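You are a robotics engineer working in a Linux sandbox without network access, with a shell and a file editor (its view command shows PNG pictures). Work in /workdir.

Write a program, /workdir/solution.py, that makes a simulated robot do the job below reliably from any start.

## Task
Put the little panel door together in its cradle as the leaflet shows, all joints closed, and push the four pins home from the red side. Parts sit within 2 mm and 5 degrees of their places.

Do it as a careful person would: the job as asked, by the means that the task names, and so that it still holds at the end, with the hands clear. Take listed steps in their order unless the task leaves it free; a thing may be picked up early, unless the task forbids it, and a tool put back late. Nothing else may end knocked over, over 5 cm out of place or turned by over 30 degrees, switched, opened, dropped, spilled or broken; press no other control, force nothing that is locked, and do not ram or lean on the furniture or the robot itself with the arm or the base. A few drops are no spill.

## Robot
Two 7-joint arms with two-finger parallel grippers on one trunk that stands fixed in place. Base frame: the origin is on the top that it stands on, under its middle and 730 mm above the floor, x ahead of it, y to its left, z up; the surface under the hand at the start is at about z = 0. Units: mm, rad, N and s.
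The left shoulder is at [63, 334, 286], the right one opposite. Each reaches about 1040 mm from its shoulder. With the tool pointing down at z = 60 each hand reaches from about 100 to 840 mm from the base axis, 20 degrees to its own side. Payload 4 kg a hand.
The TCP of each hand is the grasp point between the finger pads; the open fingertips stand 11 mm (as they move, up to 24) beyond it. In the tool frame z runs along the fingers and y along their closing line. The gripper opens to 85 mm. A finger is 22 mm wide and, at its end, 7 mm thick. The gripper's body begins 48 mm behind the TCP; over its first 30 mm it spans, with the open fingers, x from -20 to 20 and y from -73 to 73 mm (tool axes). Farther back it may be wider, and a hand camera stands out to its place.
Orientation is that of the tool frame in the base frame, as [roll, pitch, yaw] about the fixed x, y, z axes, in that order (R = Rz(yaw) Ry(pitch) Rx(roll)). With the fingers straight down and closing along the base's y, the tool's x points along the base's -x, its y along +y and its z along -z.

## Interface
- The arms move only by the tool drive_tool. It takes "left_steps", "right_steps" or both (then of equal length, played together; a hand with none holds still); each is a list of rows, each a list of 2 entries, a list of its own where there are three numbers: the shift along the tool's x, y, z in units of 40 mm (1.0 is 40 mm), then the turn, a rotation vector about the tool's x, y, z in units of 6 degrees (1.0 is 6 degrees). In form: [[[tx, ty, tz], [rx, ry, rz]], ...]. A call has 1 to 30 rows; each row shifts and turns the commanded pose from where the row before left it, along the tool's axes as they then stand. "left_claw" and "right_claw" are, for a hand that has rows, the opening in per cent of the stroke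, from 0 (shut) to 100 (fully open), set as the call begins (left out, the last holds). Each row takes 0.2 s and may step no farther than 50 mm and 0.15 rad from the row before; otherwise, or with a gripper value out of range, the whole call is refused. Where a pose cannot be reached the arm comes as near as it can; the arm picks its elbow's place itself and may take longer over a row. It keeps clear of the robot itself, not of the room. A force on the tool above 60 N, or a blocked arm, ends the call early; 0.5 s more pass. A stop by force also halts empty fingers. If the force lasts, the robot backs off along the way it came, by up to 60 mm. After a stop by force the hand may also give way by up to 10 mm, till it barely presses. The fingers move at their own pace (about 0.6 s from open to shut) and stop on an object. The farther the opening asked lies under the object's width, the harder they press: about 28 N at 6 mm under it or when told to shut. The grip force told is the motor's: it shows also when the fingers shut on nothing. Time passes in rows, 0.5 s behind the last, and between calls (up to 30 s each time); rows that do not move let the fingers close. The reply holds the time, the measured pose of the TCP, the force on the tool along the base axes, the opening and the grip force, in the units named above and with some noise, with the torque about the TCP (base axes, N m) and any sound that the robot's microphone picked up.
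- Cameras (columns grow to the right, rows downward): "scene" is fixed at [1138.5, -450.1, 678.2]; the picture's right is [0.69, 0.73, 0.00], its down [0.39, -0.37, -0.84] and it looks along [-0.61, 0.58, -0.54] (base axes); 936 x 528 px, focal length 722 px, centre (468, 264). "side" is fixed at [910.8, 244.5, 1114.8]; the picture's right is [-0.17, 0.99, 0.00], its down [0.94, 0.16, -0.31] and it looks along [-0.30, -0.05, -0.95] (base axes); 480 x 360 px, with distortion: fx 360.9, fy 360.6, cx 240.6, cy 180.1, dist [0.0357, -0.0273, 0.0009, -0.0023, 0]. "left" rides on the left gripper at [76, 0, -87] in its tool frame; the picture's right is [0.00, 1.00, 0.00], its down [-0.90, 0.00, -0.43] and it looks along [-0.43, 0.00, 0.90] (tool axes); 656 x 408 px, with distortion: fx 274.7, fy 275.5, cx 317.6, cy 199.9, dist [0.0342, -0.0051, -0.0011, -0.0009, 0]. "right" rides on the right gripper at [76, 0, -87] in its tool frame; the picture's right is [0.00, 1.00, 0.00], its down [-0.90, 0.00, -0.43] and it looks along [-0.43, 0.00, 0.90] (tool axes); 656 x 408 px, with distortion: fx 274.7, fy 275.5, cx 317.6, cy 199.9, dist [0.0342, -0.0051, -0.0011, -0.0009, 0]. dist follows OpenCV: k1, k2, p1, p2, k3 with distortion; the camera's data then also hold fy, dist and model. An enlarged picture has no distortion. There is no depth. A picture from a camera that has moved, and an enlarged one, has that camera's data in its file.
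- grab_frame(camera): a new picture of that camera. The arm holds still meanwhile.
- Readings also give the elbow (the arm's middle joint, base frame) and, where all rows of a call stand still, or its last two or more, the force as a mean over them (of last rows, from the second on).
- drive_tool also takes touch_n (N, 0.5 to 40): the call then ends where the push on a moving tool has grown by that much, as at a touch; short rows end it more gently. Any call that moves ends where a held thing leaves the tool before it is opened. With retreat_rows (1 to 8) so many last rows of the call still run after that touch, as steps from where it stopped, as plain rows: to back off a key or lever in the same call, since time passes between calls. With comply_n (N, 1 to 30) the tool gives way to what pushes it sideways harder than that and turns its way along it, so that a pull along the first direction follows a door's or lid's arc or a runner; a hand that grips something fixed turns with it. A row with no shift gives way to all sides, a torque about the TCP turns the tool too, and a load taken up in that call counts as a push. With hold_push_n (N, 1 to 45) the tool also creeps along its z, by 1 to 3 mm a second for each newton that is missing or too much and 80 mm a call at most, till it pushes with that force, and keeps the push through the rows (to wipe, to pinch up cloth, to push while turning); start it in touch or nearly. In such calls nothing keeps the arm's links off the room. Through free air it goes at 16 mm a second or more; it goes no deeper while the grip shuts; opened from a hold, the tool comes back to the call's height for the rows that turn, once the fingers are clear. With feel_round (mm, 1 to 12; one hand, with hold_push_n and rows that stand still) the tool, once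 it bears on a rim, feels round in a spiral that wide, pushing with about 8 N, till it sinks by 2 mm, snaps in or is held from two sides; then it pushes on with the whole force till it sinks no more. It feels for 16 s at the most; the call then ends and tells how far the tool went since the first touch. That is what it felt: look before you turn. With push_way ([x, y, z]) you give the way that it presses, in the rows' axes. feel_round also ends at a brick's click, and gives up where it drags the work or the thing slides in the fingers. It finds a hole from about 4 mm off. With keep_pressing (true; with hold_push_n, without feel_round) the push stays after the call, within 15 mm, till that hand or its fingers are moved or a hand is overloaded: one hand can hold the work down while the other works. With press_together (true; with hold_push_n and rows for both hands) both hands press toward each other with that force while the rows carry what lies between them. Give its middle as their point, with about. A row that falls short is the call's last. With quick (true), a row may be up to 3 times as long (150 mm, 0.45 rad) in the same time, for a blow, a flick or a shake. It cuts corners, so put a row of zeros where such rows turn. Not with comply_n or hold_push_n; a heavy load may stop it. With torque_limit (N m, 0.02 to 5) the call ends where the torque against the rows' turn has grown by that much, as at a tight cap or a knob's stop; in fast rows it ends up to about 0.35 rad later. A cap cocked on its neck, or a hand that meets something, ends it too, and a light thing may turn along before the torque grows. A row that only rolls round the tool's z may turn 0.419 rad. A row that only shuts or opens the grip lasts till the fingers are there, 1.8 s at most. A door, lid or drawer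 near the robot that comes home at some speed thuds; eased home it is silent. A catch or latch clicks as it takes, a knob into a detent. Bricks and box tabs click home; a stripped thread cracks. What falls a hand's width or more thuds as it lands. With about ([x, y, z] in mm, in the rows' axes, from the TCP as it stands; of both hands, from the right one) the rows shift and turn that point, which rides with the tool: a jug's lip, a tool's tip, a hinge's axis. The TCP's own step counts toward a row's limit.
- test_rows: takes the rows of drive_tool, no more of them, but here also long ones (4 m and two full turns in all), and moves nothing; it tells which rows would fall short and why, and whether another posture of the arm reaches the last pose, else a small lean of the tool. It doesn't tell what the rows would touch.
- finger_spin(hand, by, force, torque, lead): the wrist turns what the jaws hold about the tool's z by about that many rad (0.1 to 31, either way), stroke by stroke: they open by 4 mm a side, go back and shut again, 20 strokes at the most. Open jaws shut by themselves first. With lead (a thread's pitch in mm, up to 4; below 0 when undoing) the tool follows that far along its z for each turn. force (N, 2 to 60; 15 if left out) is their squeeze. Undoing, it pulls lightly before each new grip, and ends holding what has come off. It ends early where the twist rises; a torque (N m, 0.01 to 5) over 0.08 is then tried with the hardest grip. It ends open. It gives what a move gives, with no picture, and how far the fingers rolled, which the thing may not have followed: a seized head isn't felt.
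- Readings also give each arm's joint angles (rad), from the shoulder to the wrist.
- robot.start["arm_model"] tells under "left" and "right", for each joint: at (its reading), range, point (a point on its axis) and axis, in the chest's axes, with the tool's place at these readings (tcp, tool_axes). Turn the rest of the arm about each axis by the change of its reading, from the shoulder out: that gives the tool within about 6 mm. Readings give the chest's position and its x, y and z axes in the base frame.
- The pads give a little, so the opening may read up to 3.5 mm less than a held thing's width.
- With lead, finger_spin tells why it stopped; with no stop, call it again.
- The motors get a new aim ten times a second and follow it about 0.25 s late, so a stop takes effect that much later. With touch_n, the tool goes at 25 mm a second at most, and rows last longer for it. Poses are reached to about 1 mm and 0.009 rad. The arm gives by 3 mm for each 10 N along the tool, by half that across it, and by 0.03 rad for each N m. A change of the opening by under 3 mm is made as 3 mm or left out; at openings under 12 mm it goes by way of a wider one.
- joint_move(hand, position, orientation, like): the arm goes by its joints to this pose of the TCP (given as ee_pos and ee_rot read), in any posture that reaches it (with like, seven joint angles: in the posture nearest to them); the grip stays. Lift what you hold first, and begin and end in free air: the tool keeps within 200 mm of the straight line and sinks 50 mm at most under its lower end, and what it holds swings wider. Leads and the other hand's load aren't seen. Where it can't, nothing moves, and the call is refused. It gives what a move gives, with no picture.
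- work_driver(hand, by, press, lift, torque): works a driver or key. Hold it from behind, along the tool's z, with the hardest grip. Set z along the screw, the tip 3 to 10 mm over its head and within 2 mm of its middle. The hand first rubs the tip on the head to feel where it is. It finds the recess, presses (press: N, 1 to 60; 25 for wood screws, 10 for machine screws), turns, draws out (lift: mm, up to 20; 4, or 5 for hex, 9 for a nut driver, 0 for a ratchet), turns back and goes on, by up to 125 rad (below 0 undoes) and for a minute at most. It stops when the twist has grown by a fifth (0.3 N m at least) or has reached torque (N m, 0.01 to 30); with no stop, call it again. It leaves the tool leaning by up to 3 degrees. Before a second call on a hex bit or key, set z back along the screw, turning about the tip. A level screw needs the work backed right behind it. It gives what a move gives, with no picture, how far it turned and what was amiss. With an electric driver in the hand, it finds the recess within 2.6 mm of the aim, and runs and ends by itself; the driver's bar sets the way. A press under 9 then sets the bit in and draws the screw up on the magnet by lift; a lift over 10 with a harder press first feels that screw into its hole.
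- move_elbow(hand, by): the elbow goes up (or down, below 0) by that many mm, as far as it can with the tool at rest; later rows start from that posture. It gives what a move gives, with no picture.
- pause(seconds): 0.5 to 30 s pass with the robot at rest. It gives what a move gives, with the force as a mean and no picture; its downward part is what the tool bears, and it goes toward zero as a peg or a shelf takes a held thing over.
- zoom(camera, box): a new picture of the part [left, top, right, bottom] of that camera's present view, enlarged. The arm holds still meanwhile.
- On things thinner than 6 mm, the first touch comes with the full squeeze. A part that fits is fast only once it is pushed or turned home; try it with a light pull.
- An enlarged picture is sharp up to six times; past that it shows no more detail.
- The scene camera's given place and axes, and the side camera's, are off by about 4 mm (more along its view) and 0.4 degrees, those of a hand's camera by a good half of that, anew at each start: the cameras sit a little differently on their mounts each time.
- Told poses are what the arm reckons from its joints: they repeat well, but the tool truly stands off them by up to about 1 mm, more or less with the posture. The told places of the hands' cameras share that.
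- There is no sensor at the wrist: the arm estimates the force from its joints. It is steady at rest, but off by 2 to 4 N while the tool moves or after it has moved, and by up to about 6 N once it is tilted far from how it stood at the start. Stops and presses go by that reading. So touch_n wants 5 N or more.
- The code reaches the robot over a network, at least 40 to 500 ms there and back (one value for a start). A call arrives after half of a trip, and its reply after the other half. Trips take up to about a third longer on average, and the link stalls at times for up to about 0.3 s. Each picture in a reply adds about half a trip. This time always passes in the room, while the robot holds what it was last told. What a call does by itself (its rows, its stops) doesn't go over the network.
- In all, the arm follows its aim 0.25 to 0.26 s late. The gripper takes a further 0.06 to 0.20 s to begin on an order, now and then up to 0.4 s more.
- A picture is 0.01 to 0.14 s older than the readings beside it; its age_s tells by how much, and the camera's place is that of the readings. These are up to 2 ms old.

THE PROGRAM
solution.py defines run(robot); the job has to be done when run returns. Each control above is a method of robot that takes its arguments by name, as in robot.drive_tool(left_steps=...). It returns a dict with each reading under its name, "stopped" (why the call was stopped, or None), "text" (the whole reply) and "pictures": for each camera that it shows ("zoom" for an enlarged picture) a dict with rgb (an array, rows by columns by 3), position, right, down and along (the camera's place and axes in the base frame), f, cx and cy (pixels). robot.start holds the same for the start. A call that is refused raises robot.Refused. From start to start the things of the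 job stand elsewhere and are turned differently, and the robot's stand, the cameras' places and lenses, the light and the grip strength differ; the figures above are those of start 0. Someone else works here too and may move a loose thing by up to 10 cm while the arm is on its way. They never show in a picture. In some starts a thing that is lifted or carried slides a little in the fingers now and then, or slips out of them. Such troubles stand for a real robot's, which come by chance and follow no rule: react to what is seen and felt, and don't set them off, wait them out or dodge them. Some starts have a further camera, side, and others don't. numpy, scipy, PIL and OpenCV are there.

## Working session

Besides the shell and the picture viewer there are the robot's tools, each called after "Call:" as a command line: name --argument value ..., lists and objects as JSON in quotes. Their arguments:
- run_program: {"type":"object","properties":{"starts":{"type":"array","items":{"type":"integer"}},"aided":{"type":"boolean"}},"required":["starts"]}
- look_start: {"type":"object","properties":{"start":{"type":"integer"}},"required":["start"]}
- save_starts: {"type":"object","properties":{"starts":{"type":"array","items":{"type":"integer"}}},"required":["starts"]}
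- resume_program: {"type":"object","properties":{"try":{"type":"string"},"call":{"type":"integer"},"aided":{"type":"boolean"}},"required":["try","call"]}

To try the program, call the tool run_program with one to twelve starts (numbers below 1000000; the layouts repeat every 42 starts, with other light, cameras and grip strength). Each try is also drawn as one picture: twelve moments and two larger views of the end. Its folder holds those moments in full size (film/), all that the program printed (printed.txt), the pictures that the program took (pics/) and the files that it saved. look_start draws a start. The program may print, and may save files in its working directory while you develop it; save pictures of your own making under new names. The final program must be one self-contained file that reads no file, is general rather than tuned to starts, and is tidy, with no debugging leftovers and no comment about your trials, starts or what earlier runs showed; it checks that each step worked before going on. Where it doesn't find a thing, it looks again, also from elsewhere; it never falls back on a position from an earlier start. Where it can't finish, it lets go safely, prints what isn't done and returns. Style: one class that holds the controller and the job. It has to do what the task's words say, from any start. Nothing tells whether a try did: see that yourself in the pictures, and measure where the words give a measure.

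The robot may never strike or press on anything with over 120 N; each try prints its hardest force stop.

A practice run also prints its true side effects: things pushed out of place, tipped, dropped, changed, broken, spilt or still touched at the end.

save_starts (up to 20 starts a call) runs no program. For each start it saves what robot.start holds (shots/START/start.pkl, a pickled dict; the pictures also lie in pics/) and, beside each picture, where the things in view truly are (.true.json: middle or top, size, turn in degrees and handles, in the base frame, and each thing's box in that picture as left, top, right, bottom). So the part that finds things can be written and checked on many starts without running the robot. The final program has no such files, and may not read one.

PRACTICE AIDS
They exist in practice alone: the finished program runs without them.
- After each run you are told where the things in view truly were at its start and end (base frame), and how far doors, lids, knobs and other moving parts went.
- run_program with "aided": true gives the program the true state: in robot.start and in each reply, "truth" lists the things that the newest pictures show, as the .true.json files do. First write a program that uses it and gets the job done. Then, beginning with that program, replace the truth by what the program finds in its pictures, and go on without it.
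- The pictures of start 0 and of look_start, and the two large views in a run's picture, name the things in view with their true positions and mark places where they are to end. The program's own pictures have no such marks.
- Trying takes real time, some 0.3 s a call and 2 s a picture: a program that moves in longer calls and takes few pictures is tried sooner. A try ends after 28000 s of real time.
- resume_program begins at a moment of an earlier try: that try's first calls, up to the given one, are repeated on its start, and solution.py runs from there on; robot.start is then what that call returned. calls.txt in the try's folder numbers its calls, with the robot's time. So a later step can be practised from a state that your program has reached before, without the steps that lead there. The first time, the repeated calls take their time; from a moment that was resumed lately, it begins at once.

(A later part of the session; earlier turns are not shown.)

```bash
cd /workdir && cat dev/d_find.py
```

```text
# ---------------------------------------------------------------- finding things

@cached
def colour_maps(view):
    """For each colour, how well each pixel agrees with it, from -1 to 1."""
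    light, warm, yellow = np.moveaxis(tones(view, 1.0), -1, 0)
    agree, table = np.zeros((7,) + light.shape, np.float32), np.percentile(warm, 60)
    agree[OAK] = np.minimum((yellow - 0.13) / 0.06, (warm - 0.3) / 0.1)
    agree[OAK] = np.where(view.rgb[..., 1] > 215, np.maximum(agree[OAK], (yellow - 0.02) / 0.06), agree[OAK])
    agree[BEECH] = np.maximum(np.minimum((yellow - 0.02) / 0.08, (warm - 0.2) / 0.15), (view.rgb[..., 1] - 235.0) / 15)
    agree[GREY] = (table - 0.2 - warm) / 0.1
    agree[PAPER] = np.minimum((table - 0.08 - warm) / 0.1, (light - np.median(light) + 0.3) / 0.2)
    agree[RED] = np.minimum((-0.2 - yellow) / 0.08, (-0.25 * warm - yellow) / 0.08)
    agree[WALNUT] = np.minimum((0.05 - yellow) / 0.06, (warm - 0.2) / 0.15)
    return np.tanh(agree)


@cached
def edge_maps(view, blur):
    """For each of twelve directions, how much nearer each pixel is to such an edge than those round it."""
    image = tones(view, 0.8) * np.float32([1, 0.7, 0.7])
    gx, gy = cv2.Sobel(image, -1, 1, 0) / 4, cv2.Sobel(image, -1, 0, 1) / 4
    xx, xy, yy = (gx * gx).sum(-1), (gx * gy).sum(-1), (gy * gy).sum(-1)
    angle, strength = 0.5 * np.arctan2(2 * xy, xx - yy), np.sqrt(np.hypot(2 * xy, xx - yy))
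    ridge = cv2.Canny(*(np.int16(1000 * strength * f(angle)) for f in (np.cos, np.sin)), 30, 50, L2gradient=True) > 0
    sure = ridge * strength ** 2 / (strength ** 2 + 0.09 ** 2)
    maps = []
    for k in range(12):
        edges = np.float32(sure * np.exp(-(wrap(2 * angle - k * np.pi / 6) / 0.5) ** 2))
        near = np.minimum(cv2.GaussianBlur(edges, (0, 0), blur) * 2.5 * blur, 1)
        maps.append(np.float16(near - cv2.blur(near, (31, 31))))
    return np.array(maps)


def on_edges(view, uv, run, blur=1.5):
    direction = np.rint(np.arctan2(run[..., 1], run[..., 0]) * 12 / np.pi + 6).astype(int) % 12
    return edge_maps(view, blur)[(direction, *pixels(view, uv))] * in_frame(view, uv)


@cached
def segments(view):
    """The straight edges of a view, as the pixels at their ends, the longest first."""
    image, detector = tones(view, 0.5), cv2.createLineSegmentDetector(quant=1.5)
    found = [detector.detect(np.uint8(np.clip(128 + (image - np.median(image, (0, 1))) @ mix, 0, 255)))[0]
             for mix in ((80, 0, 0), (0, 110, 110))]
    ends = np.concatenate([np.zeros((0, 1, 4))] + [f for f in found if f is not None]).reshape(-1, 2, 2)
    length = np.linalg.norm(ends[:, 1] - ends[:, 0], axis=1)
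    return ends[np.argsort(-length)[:(length > 16).sum()]]


def segments_beside(view, colour, most):
    """The longest straight edges that have this colour on one side."""
    ends = segments(view)
    run = ends[:, 1] - ends[:, 0]
    along = ends[:, :1] + np.linspace(0.1, 0.9, 7)[:, None] * run[:, None]
    side = 3 * unit(run)[:, None, ::-1] * (-1, 1)
    agree = [colour_maps(view)[colour][pixels(view, along + s * side)].mean(1) for s in (-1, 1)]
    return ends[np.maximum(*agree) > -0.05][:most]


def rough_scores(form, poses, views, count=70, blur=1.5):
    """How well the pictures bear out a thing of this shape at each pose, whatever may hide it."""
    rng = np.random.default_rng(0)
    odds = form.span * form.convex
    k = rng.choice(len(odds), min(count, np.count_nonzero(odds)), replace=False, p=odds / odds.sum())
    s = slice(0, count // 2)
    score, poses = np.zeros(len(poses)), poses.astype(np.float32)
    for view, first in product(views, range(0, len(poses), 4000)):
        M = inverse(view.T) @ poses[first:first + 4000]
        eye = inverse(M)[:, :3, 3]

        def pixel(points):
            p = apply(M, points)
            return view.f * p[..., :2] / np.maximum(p[..., 2:], 1) + view.centre

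        def facing(normals, points):
            return eye @ normals.T > (normals * points).sum(1)

        uv, spots = pixel(form.points[k]), pixel(form.spots[s])
        shown = facing(form.normals[k, 0], form.points[k]) | facing(form.normals[k, 1], form.points[k])
        edges = shown * on_edges(view, uv, pixel(form.points[k] + form.along[k]) - uv, blur)
        agree = colour_maps(view)[(form.spot_colours[s], *pixels(view, spots))] * in_frame(view, spots)
        score[first:first + 4000] += edges.mean(1) + 0.4 * (agree * facing(form.spot_normals[s], form.spots[s])).mean(1)
    return score / len(views)


def colour_support(part, views, screens):
    """How well the part's faces have their colours in the pictures, from -1 to 1."""
    form, agree = part.shape, [np.zeros(1)]
    for view in views:
        toward = unit(apply(inverse(part.T), view.T[:3, 3]) - form.spots)
        keep = in_sight(view, part, form.spots, screens, (toward * form.spot_normals).sum(1) > 0.25)
        uv = project(view, apply(part.T, form.spots[keep]))[0]
        agree.append(colour_maps(view)[(form.spot_colours[keep], *pixels(view, uv))])
    return np.concatenate(agree).mean()


def distinct(form, poses, scores, most, gap):
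    """The best poses that lie at least gap mm from each better one."""
    poses = poses[np.argsort(-scores)[:3000]]
    tips = form.boxes[:, :3, 3].mean(0) + np.diag(np.abs(form.corners).max(0))
    marks = np.stack([apply(poses @ same, tips) for same in form.same], 1)
    left, chosen = np.arange(len(poses)), []
    while len(left) and len(chosen) < most:
        chosen.append(left[0])
        left = left[np.linalg.norm(marks[left] - marks[left[0], 0], axis=-1).max(-1).min(-1) > gap]
    return poses[chosen]


STANDING = (3, 3, 0.4), (0.1, 0.1, 1.2)
LANDMARK_EDGES = {"cradle": (RED, [((0, -45, 40), X, 130), ((0, -65, 40), X, 130)]),
                  "leaflet": (PAPER, [((0, -96, 1), X, 210), ((0, 55, 263), X, 210)])}
LANDMARK_EDGES["rail board"] = LANDMARK_EDGES["stile board"] = (
    GREY, [((s * 125, 0, 9), Y, 155) for s in (-1, 1)] + [((0, s * 155, 9), X, 125) for s in (-1, 1)])


def find_standing(kind, views, known):
    """A thing that stands on the table: its best pose with one of its level edges on an edge in a picture."""
    colour, edges = LANDMARK_EDGES[kind]
    poses = [np.zeros((0, 4, 4))]
    for view, (middle, way, half) in product(views, edges):
        look = rays(view, segments_beside(view, colour, 60))
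        ends = view.T[:3, 3] + look * (middle[2] - view.T[2, 3]) / np.minimum(look[..., 2:], -1e-3)
        for a, b in ends:
            slack = half - np.linalg.norm(b - a) / 2
            if -10 < slack < 0.7 * half and np.linalg.norm(a) < 1300:
                yaw = np.arctan2(*(b - a)[1::-1]) - np.arctan2(way[1], way[0]) + np.array([[0], [np.pi]])
                R, shift = axis_turn(Z, yaw), np.arange(-slack - 10, slack + 11, 8)[:, None]
                poses.append(pose(R, (a + b) / 2 + shift * unit(b - a) - R @ middle).reshape(-1, 4, 4))
    poses, form, screens = np.concatenate(poses), SHAPES[kind], boxes_of(known)
    best = Record(score=-np.inf)
    poses = distinct(form, poses, rough_scores(form, poses, views, 90, 2.5), 10, 25)
    for T in [*poses, *poses[:3] @ pose(turn(np.pi * Z))]:
        found = thing(kind, T)
        fit([found], views, screens, freedom((8, 8, 0.4), (0.1, 0.1, 2)), (4, 3, 2))
        share, amount = edge_support([found], views, screens, 2.5)
        found.share, found.amount, found.colour = share, amount, colour_support(found, views, screens)
        found.score = (share - 0.4 + 0.3 * found.colour) * np.sqrt(amount)
        if found.score > best.score and clearance(boxes_of([found]), screens) > -6:
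            best = found
    return best


def lines_in_space(views, colour, centre, radius, screens, most):
    """Straight edges of things of this colour round centre, matched between views, as the points at their ends."""
    looks = [rays(view, segments_beside(view, colour, 140)) for view in views]
    lines = [np.zeros((0, 2, 3))]
    for (one, a), (other, b) in combinations(zip(views, looks), 2):
        eye, base = one.T[:3, 3], other.T[:3, 3] - one.T[:3, 3]
        normals, own = unit(np.cross(b[:, 0], b[:, 1])), unit(np.cross(a[:, 0], a[:, 1]))
        i, j = np.nonzero(np.abs(own @ normals.T) < np.cos(7 * DEG))
        rate = np.einsum("nkc,nc->nk", a[i], normals[j])
        ends = eye + a[i] * ((normals[j] @ base)[:, None] / np.where(np.abs(rate) < 1e-6, 1e-6, rate))[..., None]
        run = b[j, 1] - b[j, 0]
        at = np.einsum("nkc,nc->nk", unit(ends - eye - base) - b[j, :1], run) / (run ** 2).sum(1)[:, None]
        overlap = np.minimum(at.max(1), 1) - np.maximum(at.min(1), 0)
        length = np.linalg.norm(ends[:, 1] - ends[:, 0], axis=1)
        lines.append(ends[(overlap > 0.6 * np.minimum(np.ptp(at, axis=1), 1)) & (length > 28) & (length < 285)
                          & (ends[..., 2].min(1) > -4) & (ends[..., 2].max(1) < 260)
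                          & (np.linalg.norm(ends.mean(1) - centre, axis=1) < radius)])
    lines = np.concatenate(lines)
    points = lines[:, :1] + np.linspace(0.05, 0.95, 9)[:, None] * (lines[:, 1:] - lines[:, :1])
    taken = inside(box_planes(grown(screens, 2.0)), points.reshape(-1, 3)).reshape(-1, 9).mean(1)
    lines, points = lines[taken < 0.6], points[taken < 0.6]
    length, score = np.linalg.norm(lines[:, 1] - lines[:, 0], axis=1), np.zeros(len(lines))
    for view in views:
        uv = project(view, points)[0]
        score += np.maximum(on_edges(view, uv, uv[:, -1:] - uv[:, :1], 1.0).mean(1), 0) ** 2
    left, chosen = np.argsort(-score * np.minimum(length, 110) ** 0.3), []
    while len(left) and len(chosen) < most:
        a, b = lines[left[0]]
        chosen.append(left[0])
        left = left[np.linalg.norm(np.cross(lines[left] - a, unit(b - a)), axis=-1).max(1) > 3.5]
    return lines[chosen]


# The axis along which a part's long edges run, half their length, and how far they lie from its middle.
LONG_EDGES = {"stile": [(X, 135, 18, 9)], "end rail": [(Z, RAIL_BODY, 18, 9)],
              "panel": [(Z, 62.5, 47.5, 2.6), (X, 46, 66, 1.5)]}


def poses_on_lines(form, edge, lines, views):
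    """Poses of a part that put this edge of it on one of the lines."""
    axis, half, wide, thick = edge
    slack = half - np.linalg.norm(lines[:, 1] - lines[:, 0], axis=1) / 2
    lines, slack = lines[slack > -8], np.maximum(slack[slack > -8], 0) + 3
    way = unit(lines[:, 1] - lines[:, 0])
    rolls = pose(axis_turn(Z, np.linspace(0, 2 * np.pi, int(wide * 4 / 3), endpoint=False)))
    corners = np.concatenate([rolls @ pose(frame(axis, Y).T, (wide, side, 0)) for side in (-thick, thick)])
    poses = pose(frame(way, Z + 1e-3 * X), lines.mean(1))[:, None] @ corners
    score = rough_scores(form, poses.reshape(-1, 4, 4), views, 40).reshape(poses.shape[:2])
    poses = np.take_along_axis(poses, np.argsort(-score)[:, :4, None, None], 1)
    poses = np.concatenate([np.zeros((0, 4, 4, 4))] + [shifted(T, np.arange(-s, s, 4)[:, None, None] * w)
                                                      for T, s, w in zip(poses, slack, way)]).reshape(-1, 4, 4)
    return poses[apply(poses, form.corners)[..., 2].min(1) > -7]


def variants(part):
    """What the part might also be, as far as its outer size tells."""
    if part.kind == "panel":
        return [thing("panel", part.T)]
    if part.kind == "stile":
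        return [thing("stile", part.T @ pose(turn(angle * X))) for angle in (0, np.pi)]
    return [thing("centre rail", part.T)] + [thing("end rail", part.T @ pose(turn(angle * Z))) for angle in (0, np.pi)]


def judge(part, views, screens, within=1.2):
    """Scores a part that has been fitted: the edges that it explains, less those that it lacks."""
    part.share, part.amount = edge_support([part], views, screens, within)
    part.colour = colour_support(part, views, screens)
    part.score = (part.share - 0.42 + 0.25 * min(part.colour - 0.4, 0.1)) * part.amount
    return part.score


def loose(part, shift, reach):
    """The freedom to shift by that much and to turn till the part's far points have moved by reach."""
    size = np.abs(part.shape.corners).max(0)
    return freedom(shift, np.minimum(reach / DEG / np.hypot(size[[1, 2, 0]], size[[2, 0, 1]]), 8), part.T[:3, :3])


def best_variant(part, views, screens):
    """Makes the part the variant that fits best."""
    options = variants(part)
    for option in options:
        fit([option], views, screens, loose(option, 1.5, 1.5), (1.5, 1.0))
        judge(option, views, screens)
    vars(part).update(vars(max(options, key=lambda option: option.score)))


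def tones_on(part, view, screens, rows, normal):
    """The tones along those rows of points on a face of the part that the view shows, and how well it shows them."""
    points = rows.reshape(-1, 3)
    shown = np.zeros(len(points), bool)
    shown[in_sight(view, part, points + 0.3 * normal, screens, ~shown)] = True
    shown = shown.reshape(len(rows), -1).all(1)
    facing = unit(apply(inverse(part.T), view.T[:3, 3]) - points.mean(0)) @ normal
    if facing < 0.2 or shown.mean() < 0.25:
        return np.zeros(rows.shape), 0.0
    uv, depth = project(view, apply(part.T, rows[shown]))
    sharp = np.clip(6 * facing * view.f / depth.mean() - 2, 0, 5) / 5
    return tones(view, 0.6)[pixels(view, uv)], sharp * min(2 * shown.mean(), 1)


def groove_sign(part, views, screens, face, along):
    """The evidence for a groove in the face with this middle: across it, the tone does not change evenly."""
    across, sign = np.linspace(-6.5, 6.5, 14), 0.0
    for view in views:
        tone, sure = tones_on(part, view, screens, face + along[:, None] + across[:, None] * Y, unit(face))
        profile = np.median(tone - tone.mean(1, keepdims=True), axis=0) * (1, 0.7, 0.7)
        uneven = profile - profile.mean(0) - np.outer(across, across @ profile) / (across @ across)
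        sign += sure * np.clip((np.sqrt(uneven.var(0).sum()) - 0.047) / 0.015, -1, 1)
    return sign


def hole_sign(part, views, screens):
    """The evidence for holes in a rail's tenons: their middles differ in tone from both sides."""
    sign = 0.0
    for view, side, end in product(views, (1, -1), (1, -1)):
        hole = np.array((0, 2.8 * side, 71 * end))
        beside = circle(hole, 0.5, Y, 8)
        rows = np.stack([circle(hole, 1.6, Y, 8), beside + 7 * X, beside - 7 * X], 1)
        tone, sure = tones_on(part, view, screens, rows, side * Y)
        step = np.linalg.norm(np.median(tone[:, 1:] - tone[:, :1], axis=0), axis=-1).min()
        sign += 0.5 * sure * np.clip((step - 0.2) / 0.1, -1, 1)
    return sign


def identify(part, views, screens):
    """The variant of a stile or rail that its grooves and holes point to, and by how much it leads."""
    if part.kind == "stile":
        along = np.r_[-100:-18:6, 20:101:6][:, None] * X
        signs = [groove_sign(part, views, screens, s * 18 * Z, along) for s in (1, -1)]
        pattern = [(1, -1), (-1, 1)]
    else:
        signs = [groove_sign(part, views, screens, s * 18 * X, np.r_[-52:53:4][:, None] * Z) for s in (1, -1)]
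        signs.append(hole_sign(part, views, screens))
        pattern = [(1, 1, -1), (1, -1, 1), (-1, 1, 1)]
    odds = np.array(pattern) @ np.tanh(np.array(signs) / 2)
    return variants(part)[odds.argmax()], np.diff(np.sort(odds))[-1]


def revise(part, variant):
    """Makes the part that variant of itself; tells whether this changes it."""
    changed = variant.kind != part.kind or apart(variant.T, part.T)[1] > 1
    if changed:
        vars(part).update(vars(variant))
    return changed


def find_wooden(kind, count, views, known, centre, radius):
    """Up to count rails, stiles or panels, lying any way, that are not among the known things."""
    found, form = [], SHAPES[kind]
    for _ in range(count + 1):
        screens = np.concatenate([ROOM[:1], boxes_of(known + found)])
        lines = lines_in_space(views, form.spot_colours[0], centre, radius, screens[1:], 70)
        poses = np.concatenate([poses_on_lines(form, edge, lines, views) for edge in LONG_EDGES[kind]])
        poses = poses[clearance(placed(poses, form.boxes), screens, 1) > -7]
        tried = [thing(kind, T) for T in distinct(form, poses, rough_scores(form, poses, views), 16, 12)]
        for part in tried:
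            fit([part], views, screens, loose(part, 3, 3), (2, 1.3))
            judge(part, views, screens)
        before = len(found)
        for part in sorted(tried, key=lambda part: -part.score):
            screens = np.concatenate([ROOM[:1], boxes_of(known + found)])
            if len(found) == count or part.share < 0.42 or clearance(boxes_of([part]), screens) < -6:
                continue
            for shift in (5, 2):
                fit([part], views, screens, loose(part, shift, shift), (2, 1.3))
                best_variant(part, views, screens)
            if (part.share > (0.55 if len(found) == before else 0.68) and part.share + 0.4 * part.colour > 0.72
                    and part.amount > 50 and clearance(boxes_of([part]), screens) > -3.5):
                found.append(part)
        if len(found) in (before, count):
            break
    return found


@cached
def red_spots(view):
    """The middles and areas, in pixels, of the view's red patches."""
    light, warm, yellow = np.moveaxis(tones(view, 1.0), -1, 0)
    red = (warm - yellow) / 2
    mask = np.uint8((yellow < np.median(yellow) - 0.25) & (red > 0.4) & (yellow < -0.4 * red))
    _, _, stats, middles = cv2.connectedComponentsWithStats(cv2.morphologyEx(mask, cv2.MORPH_OPEN, np.ones((3, 3))))
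    return middles[1:], stats[1:, cv2.CC_STAT_AREA]


def red_heads(views, known, centre):
    """Points round centre where a pin's head may be: at red patches of its size, and all over the cradle's red label."""
    def reddest(points, most):
        points = points[~inside(box_planes(grown(boxes_of(known), 2)), points)]
        votes = sum((colour_maps(view)[RED][pixels(view, uv)] + 0.5) * in_frame(view, uv)
                    for view in views for uv in project(view, points)[:1])
        order = np.argsort(-votes)
        return points[order[(votes[order] > 0.5) & (np.linalg.norm(points[order] - centre, axis=1) < 450)][:most]]

    heads = [np.zeros((0, 3))]
    for view, height in product(views, (7.5, 16.5, 38, 47)):
        middles, areas = red_spots(view)
        look = rays(view, middles)
        far = (height - view.T[2, 3]) / np.minimum(look[:, 2], -1e-3)
        size = areas * (far / view.f) ** 2 * np.abs(look @ view.T[:3, 2]) ** 3
        heads.append((view.T[:3, 3] + look * far[:, None])[(size > 70) & (size < 1100) & (far < 800)])
    cradle = next(t for t in known if t.kind == "cradle")
    label = apply(cradle.T, list(product(range(-145, 146, 5), range(-68, -29, 5), [47.5])))
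    return np.r_[reddest(np.concatenate(heads), 60), reddest(label, 300)]


def find_pins(count, views, known, centre):
    """Up to count pins, lying or standing, that are not among the known things."""
    form, heads, found = SHAPES["pin"], red_heads(views, known, centre), []
    yaw = np.arange(24) * 15 * DEG
    turns = np.concatenate([frame(turn(yaw[:, None] * Z) @ (np.cos(tip) * X + np.sin(tip) * Z), Z) for tip in (0, 0.3)]
                           + [[np.eye(3), turn(np.pi * X)]])
    poses = (pose(turns, heads[:, None]) @ pose(p=(0, 0, -12))).reshape(-1, 4, 4)
    scores = rough_scores(form, poses, views, 60)
    for _ in range(count + 4):
        screens = np.concatenate([ROOM[:1], boxes_of(known + found)])
        free = clearance(placed(poses, form.boxes), screens, 1) > -7
        poses, scores = poses[free], scores[free]
        if len(found) == count or not len(poses):
            break
        near = np.linalg.norm(apply(poses, [12 * Z])[:, 0] - apply(poses[scores.argmax()], 12 * Z), axis=1) < 14
        tried = []
        for i in np.nonzero(near)[0][np.argsort(-scores[near])]:
            if len(tried) < 5 and all(poses[i, :3, 2] @ other.T[:3, 2] < 0.9 for other in tried):
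                tried.append(thing("pin", poses[i]))
        for part, shift in product(tried, (3, 1.5)):
            fit([part], views, screens, loose(part, shift, shift), (2, 1.3))
            judge(part, views, screens)
        best, poses, scores = max(tried, key=lambda part: part.score), poses[~near], scores[~near]
        red_enough = 0.55 if best.T[2, 3] > BASE_TOP else 0.25
        if best.share > 0.58 and best.colour > red_enough and best.amount > 30 and clearance(boxes_of([best]), screens) > -6:
            found.append(best)
    return found


def find_panels(board, views, known):
    """The panels in the board's stands that are not among the known things."""
    found, screens = [], boxes_of(known)
    for at in PANEL_STANDS:
        panel = thing("panel", board.T @ pose(p=at) @ PANEL_IN_STAND)
        if clearance(boxes_of([panel]), boxes_of([t for t in known if t.kind == "panel"])) > 0:
            fit([panel], views, screens, freedom(1, (2, 1, 1), panel.T[:3, :3]))
            judge(panel, views, screens)
            log("panel", panel.share, panel.amount, panel.colour)
            if panel.share > 0.35 and panel.colour > 0.2 and panel.amount > 30:
                found.append(panel)
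    return found
```

```bash
cd /workdir && cat dev/d_grasp.py dev/e_motion.py
```

```text
# ---------------------------------------------------------------- grasps and places

def grasps_on(closing, width, along, face, tips, enough, toll=0.0):
    """Grasps that close along an axis on a pair of faces, as rows of (pose, width, cost).

    face and tips give the faces' extent and the fingertips' places, along and across; enough is the
    area of pad on the face that makes a full grip.
    """
    axes = np.array([along, np.cross(closing, along)])
    pad = np.array(list(product(np.arange(0.5, 38), np.arange(-10.5, 11))))
    low, high = np.array([span(face[0]), span(face[1])]).T
    for angle, tip in product(np.arange(24) * 15 * DEG, product(*tips)):
        c, s = np.cos(angle), np.sin(angle)
        touch = tip - pad @ np.array([(c, s), (-s, c)])
        touch = touch[((touch > low) & (touch < high)).all(1)]
        if len(touch) > 0.4 * enough:
            way = (c, s) @ axes
            cost = toll + 4 * max(1 - len(touch) / enough, 0) + abs(touch[:, 0].mean() - (low + high)[0] / 2) / 40
            for sign in (1, -1):
                yield pose(frame(way, sign * closing), tip @ axes - fingertip(width) * way), width, cost


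def grasp_table(kind, *sets):
    """The grasps that leave the open hand clear of the part, without those that its symmetry repeats."""
    form, rows, seen = SHAPES[kind], [], set()
    for G, width, cost in (row for rows_of_set in sets for row in rows_of_set):
        key = min(tuple(np.round(S @ G + 1e-3, 1).ravel() + 0.0) for S in form.same[::len(form.same) // 12 * 6 or 1])
        if key not in seen:
            seen.add(key)
            rows.append((G, width, cost))
    G, width, cost = map(np.array, zip(*rows))
    free = clearance(placed(G, HAND_BODY), form.boxes) > 3
    for each in np.unique(width):
        free[width == each] &= clearance(placed(G[width == each], finger_boxes(each + 7)), form.boxes) > 1.5
    return Record(G=G[free], width=width[free], cost=cost[free])


def rail_grasps(kind):
    places = (-45, -30, -15, 0, 15, 30, 45)
    return grasp_table(kind, grasps_on(X, 36, Z, (RAIL_BODY, 9), (places, (-6, -3, 0, 3, 6)), 270),
                       grasps_on(Y, 18, Z, (RAIL_BODY, 18), (places, (-12, -5, 5, 12)), 400),
                       *(grasps_on(X, 19.7, Z, ((s * 61, s * 80)[::s], 2.8), ((s * 64, s * 73), (-5, 0, 5)), 100, toll=7)
                         for s in (-1, 1)))


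GRASPS = {
    "stile": grasp_table("stile", grasps_on(Y, 18, X, (135, 18), ((-60, -25, 0, 25, 60), (-8, -5, -2, 2, 5, 8)), 400),
                         grasps_on(Y, 18, X, (135, 18), ((-115, -90, 90, 115), (-2, 2)), 400, toll=5),
                         grasps_on(Y, 18, X, (135, 18), ((-25, 0, 25), (-11, 11)), 250, toll=5),
                         grasps_on(Z, 36, X, (135, 9), ((-60, 0, 60), (-6, -2, 2, 6)), 300)),
    "end rail": rail_grasps("end rail"), "centre rail": rail_grasps("centre rail"),
    "panel": grasp_table("panel", grasps_on(Y, 13.8, X, (24.6, 43.6), ((-10, 0, 10), (-28, -18, 0, 18, 28)), 480)),
    "pin": grasp_table("pin", grasps_on(Y, 15, Z, ((PIN_NECK, PIN_END), 1),
                                        ((2, 6, 10, 14, 18), (-10, -5, -3, -1, 1, 3, 5, 10)), 40),
                       grasps_on(Z, 52, X, (2, 2), ((-5, 0, 5), (-5, 0, 5)), 16, toll=6))}


def presses():
    """The tool's poses, in a pin's frame, that set the shut fingers' tip, edge or side on the pin's head."""
    G, cost = [], []
    for angle, sign in product((0, 30, 45, 60, 75, 90), (1, -1)):
        way = turn(angle * DEG * Y) @ -Z
        tip = PIN_END * Z - 11 * (angle > 0) * np.cross(way, Y) + 6 * (angle == 90) * way
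        G.append(pose(frame(way, sign * Y), tip - fingertip(0) * way))
        cost.append(float(angle == 90))
    return Record(G=np.array(G), width=np.zeros(len(G)), cost=np.array(cost))


PRESSES = presses()
SCOOP_OPENING, PANEL_LENGTH = 50.0, 133.0
PANEL_ENDS = np.array([same @ pose(p=(0, -1.3, -PANEL_LENGTH / 2)) for same in SHAPES["panel"].same])


def scooping(path, slope, roll, bite):
    """The tool's poses that set a fingertip bite mm under a flat panel's end, tip the panel up and go down over it.

    path holds the end's poses as it is first pushed along, with z across the panel and y up. In the last pose
    the panel's foot lies in the plane on which the fingers close.
    """
    share, foot = np.linspace(0, 1, 22)[:, None], pose(p=PANEL_LENGTH * Z)
    tipped = path[-1] @ foot @ pose(turn((58 * DEG + np.arcsin(path[-1, 2, 2])) * share * X)) @ inverse(foot)
    pad = np.r_[path[:1] @ pose(turn(slope * X), -7 * Z), path @ pose(turn(slope * X), 3 * Z),
                tipped @ pose(turn((slope + (13 * DEG - slope) * share) * X), (3 + 10 * share ** 2) * Z)]
    pad = np.r_[pad, pad[-1] @ pose(p=np.linspace(0, 37 - bite, 5)[1:, None] * Z)]
    return pad @ pose(turn(roll * Z), (0, SCOOP_OPENING / 2, bite - fingertip(SCOOP_OPENING)))


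# The side that is up where a part is laid down, and the angle from which it is left to fall on that side.
RESTS_ON = {"stile": [(Z, 0), (-Z, 0), (Y, 0)], "end rail": [(Y, 0), (X, 0), (-X, 0), (Y, 48), (Y, -48)],
            "centre rail": [(Y, 0), (X, 0), (Y, 48)], "panel": [], "pin": [(Y, 0)]}


def stop_on(T, out, place=None, aloft=False, after=None, snag=0.0):
    """An end of a part's move, at T, with the vector along which the part leaves it or comes to it.

    It is a place in the door, a meeting aloft, or else a spot where the part lies, or falls over to after.
    snag tells how far the part has to push others aside to leave.
    """
    return Record(T=T, out=out, place=place, aloft=aloft, after=T if after is None else after, snag=snag)


def slot(name, kind, p, R=None, out=Z, depth=24.0, yields=False):
    """A part's place in the cradle's frame, entered from depth mm away toward out.

    Where something yields to a miss, the force does not tell of one.
    """
    return Record(name=name, kind=kind, T=pose(R, p), out=out, depth=depth, yields=yields, part=None)


def job_steps():
    """The leaflet's steps, each with the places that it fills."""
    sides = ((-1, "first"), (1, "second"))
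    return [[slot("bottom stile", "stile", (0, 0, 58))],
            [slot("centre rail", "centre rail", (0, 0, 135))]
            + [slot(f"{name} end rail", "end rail", (s * MORTISE_PITCH, 0, 135), turn(np.pi * (s > 0) * Z))
               for s, name in sides],
            [slot(f"{name} panel", "panel", (s * MORTISE_PITCH / 2, 0, 134.8), depth=126) for s, name in sides],
            [slot("top stile", "stile", (0, 0, 212), turn(np.pi * X), yields=True)],
            *([slot(f"{name} {level} pin", "pin", (s * MORTISE_PITCH, -9 + PIN_NECK, z), frame(-Y, Z), -Y)
               for s, name in sides] for level, z in (("lower", 64), ("upper", 206)))]


# ---------------------------------------------------------------- the controller and the job

BACK = 100.0    # how far behind a grasp the open hand starts and ends
HOVER = 30.0    # how far short of its way in a carried part arrives
STROKE = 10.0    # how far the door's top may be made to lean
SLIDE = 25.0    # how far pushes that miss may slide the cradle in all
ROOMS = 0.8, -1.5    # the least room round the hand that a plan may leave, and as a last resort
LYING, UPRIGHT, TALLEST = 45.0, 175.0, 265.0    # how high things may stand that have not been found


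def other_hand(hand):
    return HANDS[hand == "left"]


class Stuck(Exception):
    """The job cannot go on."""


class DoorJob:
    SWIVELS = np.array([0, 0.25, -0.25, 0.5, -0.5, 0.8, -0.8])

    def __init__(self, robot):
        self.robot = robot
        self.reading = start = robot.start
        chest = pose(np.array(start["chest axes"]).T, start["chest position"])
        self.arms = {hand: arm_from_model(start["arm_model"][hand], chest) for hand in HANDS}
        self.lens = start["pictures"]
        self.mount = {hand: inverse(self.tool(hand)) @ camera_pose(self.lens[hand]) for hand in HANDS}
        self.mount_fix, self.registered = {camera: pose() for camera in self.lens}, False
        self.held = {hand: None for hand in HANDS}
        self.things, self.cradle, self.boards = [], None, ()
        self.steps, self.doubted, self.reviewed, self.slid = job_steps(), False, False, 0.0
        self.failed, self.least_room = {hand: [] for hand in HANDS}, ROOMS[0]
        self.unknown_height = TALLEST
        self.walls = np.array([wall(0 * X, -X, 50)] + [wall(0 * X, unit((-1, s, 0)), 305) for s in (-1, 1)])

    # ------------------------------------------------------------ readings

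    def tool(self, hand):
        return pose(Rotation.from_euler("xyz", self.reading[hand + "_ee_rot"]).as_matrix(),
                    self.reading[hand + "_ee_pos"])

    def joints(self, hand):
        return np.array(self.reading[hand + "_joint angles"])

    def opening(self, hand):
        return float(np.clip(self.reading[hand + "_opening"], 0, 85))

    def force(self, hand):
        return np.array(self.reading[hand + "_ft_force"])

    def note(self, reading):
        """Takes in a reply and moves what the hands hold along with them."""
        self.reading = reading
        for hand, hold in self.held.items():
            if hold:
                hold.part.T = trued(self.tool(hand) @ hold.in_tool)
        return reading

    # ------------------------------------------------------------ moving

    def drive(self, hand, poses, opening=None, start=None, **options):
        """Drives through the poses, one row each; tells whether all rows ran."""
        poses = [self.tool(hand) if start is None else start, *poses]
        steps = [inverse(A) @ B for A, B in zip(poses, poses[1:])]
        rows = [[list(step[:3, 3] / 40), list(turn_of(step[:3, :3]) / (6 * DEG))] for step in steps]
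        if opening is not None:
            options[hand + "_claw"] = float(np.clip(opening / 0.85, 0, 100))
        for first in range(0, len(rows), 30):
            if self.note(self.robot.drive_tool(**{hand + "_steps": rows[first:first + 30]}, **options))["stopped"]:
                return False
        return True

    def move(self, hand, T, speed=30.0, **options):
        """Moves straight to T, easing in and out, by at most speed mm a row."""
        start = self.tool(hand)
        distance, angle = apart(start, T)
        rows = int(np.ceil(1.4 * max(distance / speed, angle / (speed * 0.004), 0.5)))
        share = np.arange(1, rows + 1) / rows
        return self.drive(hand, between(start, T, share - np.sin(2 * np.pi * share) * 0.06), **options)

    def set_opening(self, hand, opening):
        self.drive(hand, [self.tool(hand)], opening)

    def obstacles(self, hand, *leave_out):
        """The boxes of the room and of the known things, but for those left out and what the hand holds."""
        held = [self.held[hand].part] if self.held[hand] else []
        return np.concatenate([ROOM, self.walls, self.screens(*leave_out, *held)])

    def traffic(self, hand):
        """What a travelling hand keeps clear of besides: the other arm, and things that have not been found."""
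        other = other_hand(hand)
        return np.concatenate([[box(3000, 3000, (0, self.unknown_height))],
                               grown(placed(self.tool(other), self.load_boxes(other)), 4),
                               grown(link_boxes(self.arms[other], self.joints(other)), 15)])

    def load_boxes(self, hand):
        """The hand with what it holds, in the tool's frame."""
        hold = self.held[hand]
        return np.concatenate([hand_boxes(self.opening(hand))]
                              + ([placed(hold.in_tool, hold.part.shape.boxes)] if hold else []))

    def reach(self, hand, stations, fixed, near=None):
        """For runs of tool poses (n, stations, 4, 4), the best posture at the first and its cost."""
        arm = self.arms[hand]
        q, room = postures(arm, stations[:, :, None], self.SWIVELS)
        room = np.where(np.abs(q - q[:, :1]).max((1, 3)) < 1.3, room.min(1), -1)
        cost = np.where(room > 0.1, 6 * np.maximum(0.4 - room, 0) + 0.8 * self.SWIVELS ** 2, np.inf)
        if near is not None:
            cost += 0.25 * np.abs(q[:, 0] - near).max(-1)
        i, j = np.nonzero(np.isfinite(cost))
        if len(i):
            gap = clearance(link_boxes(arm, q[i, :, j]), fixed, 40).min(-1)
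            cost[i, j] += np.where(gap > 5, (40 - gap) / 40, np.inf)
        best = cost.argmin(1)
        each = np.arange(len(best))
        return q[each, 0, best], cost[each, best]

    def off_table(self, points):
        """How far the points lie outside the strip of table that the two boards span."""
        start, end = (board.T[:2, 3] for board in self.boards)
        along = np.clip((points[..., :2] - start) @ (end - start) / np.sum((end - start) ** 2), 0, 1)
        return np.maximum(np.linalg.norm(points[..., :2] - start - along[..., None] * (end - start), axis=-1) - 120, 0)

    def route(self, hand, goal):
        """Postures to pass on a free way to the goal posture, or None."""
        arm, load, groups = self.arms[hand], self.load_boxes(hand), (self.obstacles(hand), self.traffic(hand))
        start, rng = self.joints(hand), np.random.default_rng(0)

        def gaps(q):
            moving = placed(forward(arm, q)[0], load), link_boxes(arm, q)
            return np.stack([clearance(boxes, fixed) for boxes, fixed in product(moving, groups)], -1)

        def free(a, b, margin):
            q = np.linspace(a, b, 3 + int(np.abs(b - a) @ (45, 45, 35, 35, 25, 25, 8)))
            gap, T = gaps(q), forward(arm, q)[0]
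            way = np.r_[0, np.cumsum(np.linalg.norm(np.diff(apply(T, 100 * np.eye(3)), axis=0), axis=-1).max(-1))][:, None]
            wanted = np.minimum(gap[0] + margin / 360 * way, gap[-1] + margin / 360 * (way[-1] - way)) - 2
            return (gap >= np.minimum(wanted, margin)).all()

        def raised(q):
            T = forward(arm, q)[0]
            return ([track(arm, q, shifted(T, rise * Z)) for rise in (30, 70, 160)]
                    + [q - (0, lift, 0, 0, 0, 0, 0) for lift in (0.1, 0.25, 0.55)]
                    + [np.r_[q[0], 0.1, 0, 1.3, 0, 1.6, q[6]]])

        def lowered(share, rise):
            q = start + share * (goal - start)
            return track(arm, q, pose(forward(arm, q)[0][:3, :3], (1 - share, share) @ ends + rise * Z))

        def lengths_of(nodes):
            """The length of the leg between each two postures; a load makes high and outlying legs count more."""
            legs, exposure = nodes - nodes[:, None], 0.0
            if self.held[hand]:
                way = forward(arm, nodes[:, None] + np.linspace(0.1, 0.9, 5)[:, None, None, None] * legs)[0][..., :3, 3]
                exposure = np.mean(np.maximum(way[..., 2] - ends[:, 2].max(), 0) / 100 + self.off_table(way) / 50, 0)
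            return np.abs(legs).max(-1) * (1 + exposure) + 0.3

        ends = forward(arm, [start, goal])[0][:, :3, 3]
        if lengths_of(np.array([start, goal]))[0, 1] < np.abs(goal - start).max() + 0.6 and free(start, goal, 18):
            return [goal]
        nodes = raised(start) + raised(goal)
        if self.held[hand]:
            nodes += [lowered(share, rise) for share in (0.25, 0.5, 0.75) for rise in (0, 60, 130)]
        nodes = np.r_[nodes, rng.choice(nodes, 50) + rng.normal(size=(50, 7)) * rng.uniform(0.05, 0.4, (50, 1))]
        inside_limits = ((nodes > arm.limits[:, 0] + 0.05) & (nodes < arm.limits[:, 1] - 0.05)).all(1)
        nodes = np.r_[[start, goal], nodes[inside_limits & (gaps(nodes) > 18).all(1)][:40]]
        for margin in (18, 7):
            lengths, passed = lengths_of(nodes), set()
            while (toward := dijkstra(lengths, indices=1, return_predecessors=True)[1])[0] >= 0:
                path = [0]
                while path[-1] != 1:
                    path.append(toward[path[-1]])
                for i, j in set(zip(path, path[1:])) - passed:
                    lengths[i, j] = lengths[j, i] = lengths[i, j] * free(nodes[i], nodes[j], margin)
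                    passed.add((i, j))
                if lengths[path[:-1], path[1:]].all():
                    return list(nodes[path[1:]])
        return None

    def swing(self, hand, goal):
        """Turns the joints to the goal posture, in legs that each keep near a straight line."""
        arm, start = self.arms[hand], self.joints(hand)
        T = forward(arm, np.linspace(start, goal, 15))[0]
        way = T[:, :3, 3]
        if (np.linalg.norm(way - np.linspace(way[0], way[-1], 15), axis=1).max() < 130
                and way[:, 2].min() > way[[0, -1], 2].min() - 35):
            try:
                return not self.note(self.robot.joint_move(
                    hand=hand, position=list(way[-1]), like=list(goal),
                    orientation=list(Rotation.from_matrix(T[-1, :3, :3]).as_euler("xyz"))))["stopped"]
            except self.robot.Refused:
                log("refused", hand, start, goal, way[0], way[-1])
                if np.abs(goal - start).max() < 0.7:
                    rows = 2 + int(np.abs(goal - start) @ (30, 30, 25, 25, 15, 15, 12))
                    arrived = self.drive(hand, forward(arm, np.linspace(start, goal, rows)[1:])[0], start=T[0])
                    return arrived and apart(self.tool(hand), T[-1])[0] < 15
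        return self.swing(hand, (start + goal) / 2) and self.swing(hand, goal)

    def travel(self, hand, T, q):
        """Brings the tool to T in about the posture q; tells whether it got there."""
        way = self.route(hand, track(self.arms[hand], q, T))
        return way is not None and all(self.swing(hand, goal) for goal in way)

    def travel_to_any(self, hand, poses, penalty=0.0):
        """Travels to whichever of the poses is free and easiest to reach."""
        fixed = np.concatenate([self.obstacles(hand), self.traffic(hand)])
        q, cost = self.reach(hand, poses[:, None], fixed, self.joints(hand))
        cost += penalty + np.where(clearance(placed(poses, self.load_boxes(hand)), fixed) > 20, 0, np.inf)
        return any(self.travel(hand, poses[i], q[i]) for i in np.argsort(cost)[:4] if np.isfinite(cost[i]))

    def park(self, hand):
        side = 1 if hand == "left" else -1
        poses = pose(pointing_down(np.arange(12) * 30 * DEG), (400, side * 590, 420))
        return apart(self.tool(hand), poses[0])[0] < 30 or self.travel_to_any(hand, poses)

    # ------------------------------------------------------------ looking

    def zoom(self, camera, T, centre, radius):
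        """A picture from the camera, which stands at T, enlarged round the ball that is given."""
        lens, p = self.lens[camera], apply(inverse(T), centre)
        size, depth = np.array(lens["rgb"].shape[1::-1], float), max(p[2], 30)
        half = size / 2 * np.clip(2 * lens["f"] * radius / depth / size[1], 1 / 6, 1)
        middle = np.clip(lens["f"] * p[:2] / depth + (lens["cx"], lens["cy"]), half, size - half)
        return self.robot.zoom(camera=camera, box=list(np.r_[middle - half, middle + half]))["pictures"]["zoom"]

    def shoot(self, hand, centre, radius):
        """A view from the hand's camera as it stands."""
        picture = self.zoom(hand, self.tool(hand) @ self.mount[hand], centre, radius)
        other = other_hand(hand)
        return view_of(picture, self.mount_fix[hand], np.concatenate(
            [placed(self.tool(hand), finger_boxes(self.opening(hand))), placed(self.tool(other), hand_boxes(self.opening(other)))]))

    def face(self, hand, centre, distance, toward):
        """Takes the camera to about that distance from centre, that way; tells whether it could."""
        poses, penalty = [], []
        for lean, scale in product((1, 0.6), (1, 0.85, 1.2)):
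            way = unit(Z + lean * (unit(toward) - Z))
            eye = centre + way * distance * scale
            for pitch, side in ((12, 0), (0, 0), (25, 0), (12, 18), (12, -18)):
                yaw = np.arange(18) * 20 * DEG
                R = frame(-way, pointing_down(yaw)[..., 1]) @ turn((side * DEG, pitch * DEG, 0))
                poses.append(pose(R, eye - R @ self.mount[hand][:3, 3]))
                penalty.append(np.full(18, 3 * (1 - lean) + 3 * abs(scale - 1) + 0.02 * (abs(pitch - 12) + abs(side))))
        return self.travel_to_any(hand, np.concatenate(poses), np.concatenate(penalty))

    def look(self, hand, centre, radius, distance, toward=Z):
        return self.shoot(hand, centre, radius) if self.face(hand, centre, distance, toward) else None
```

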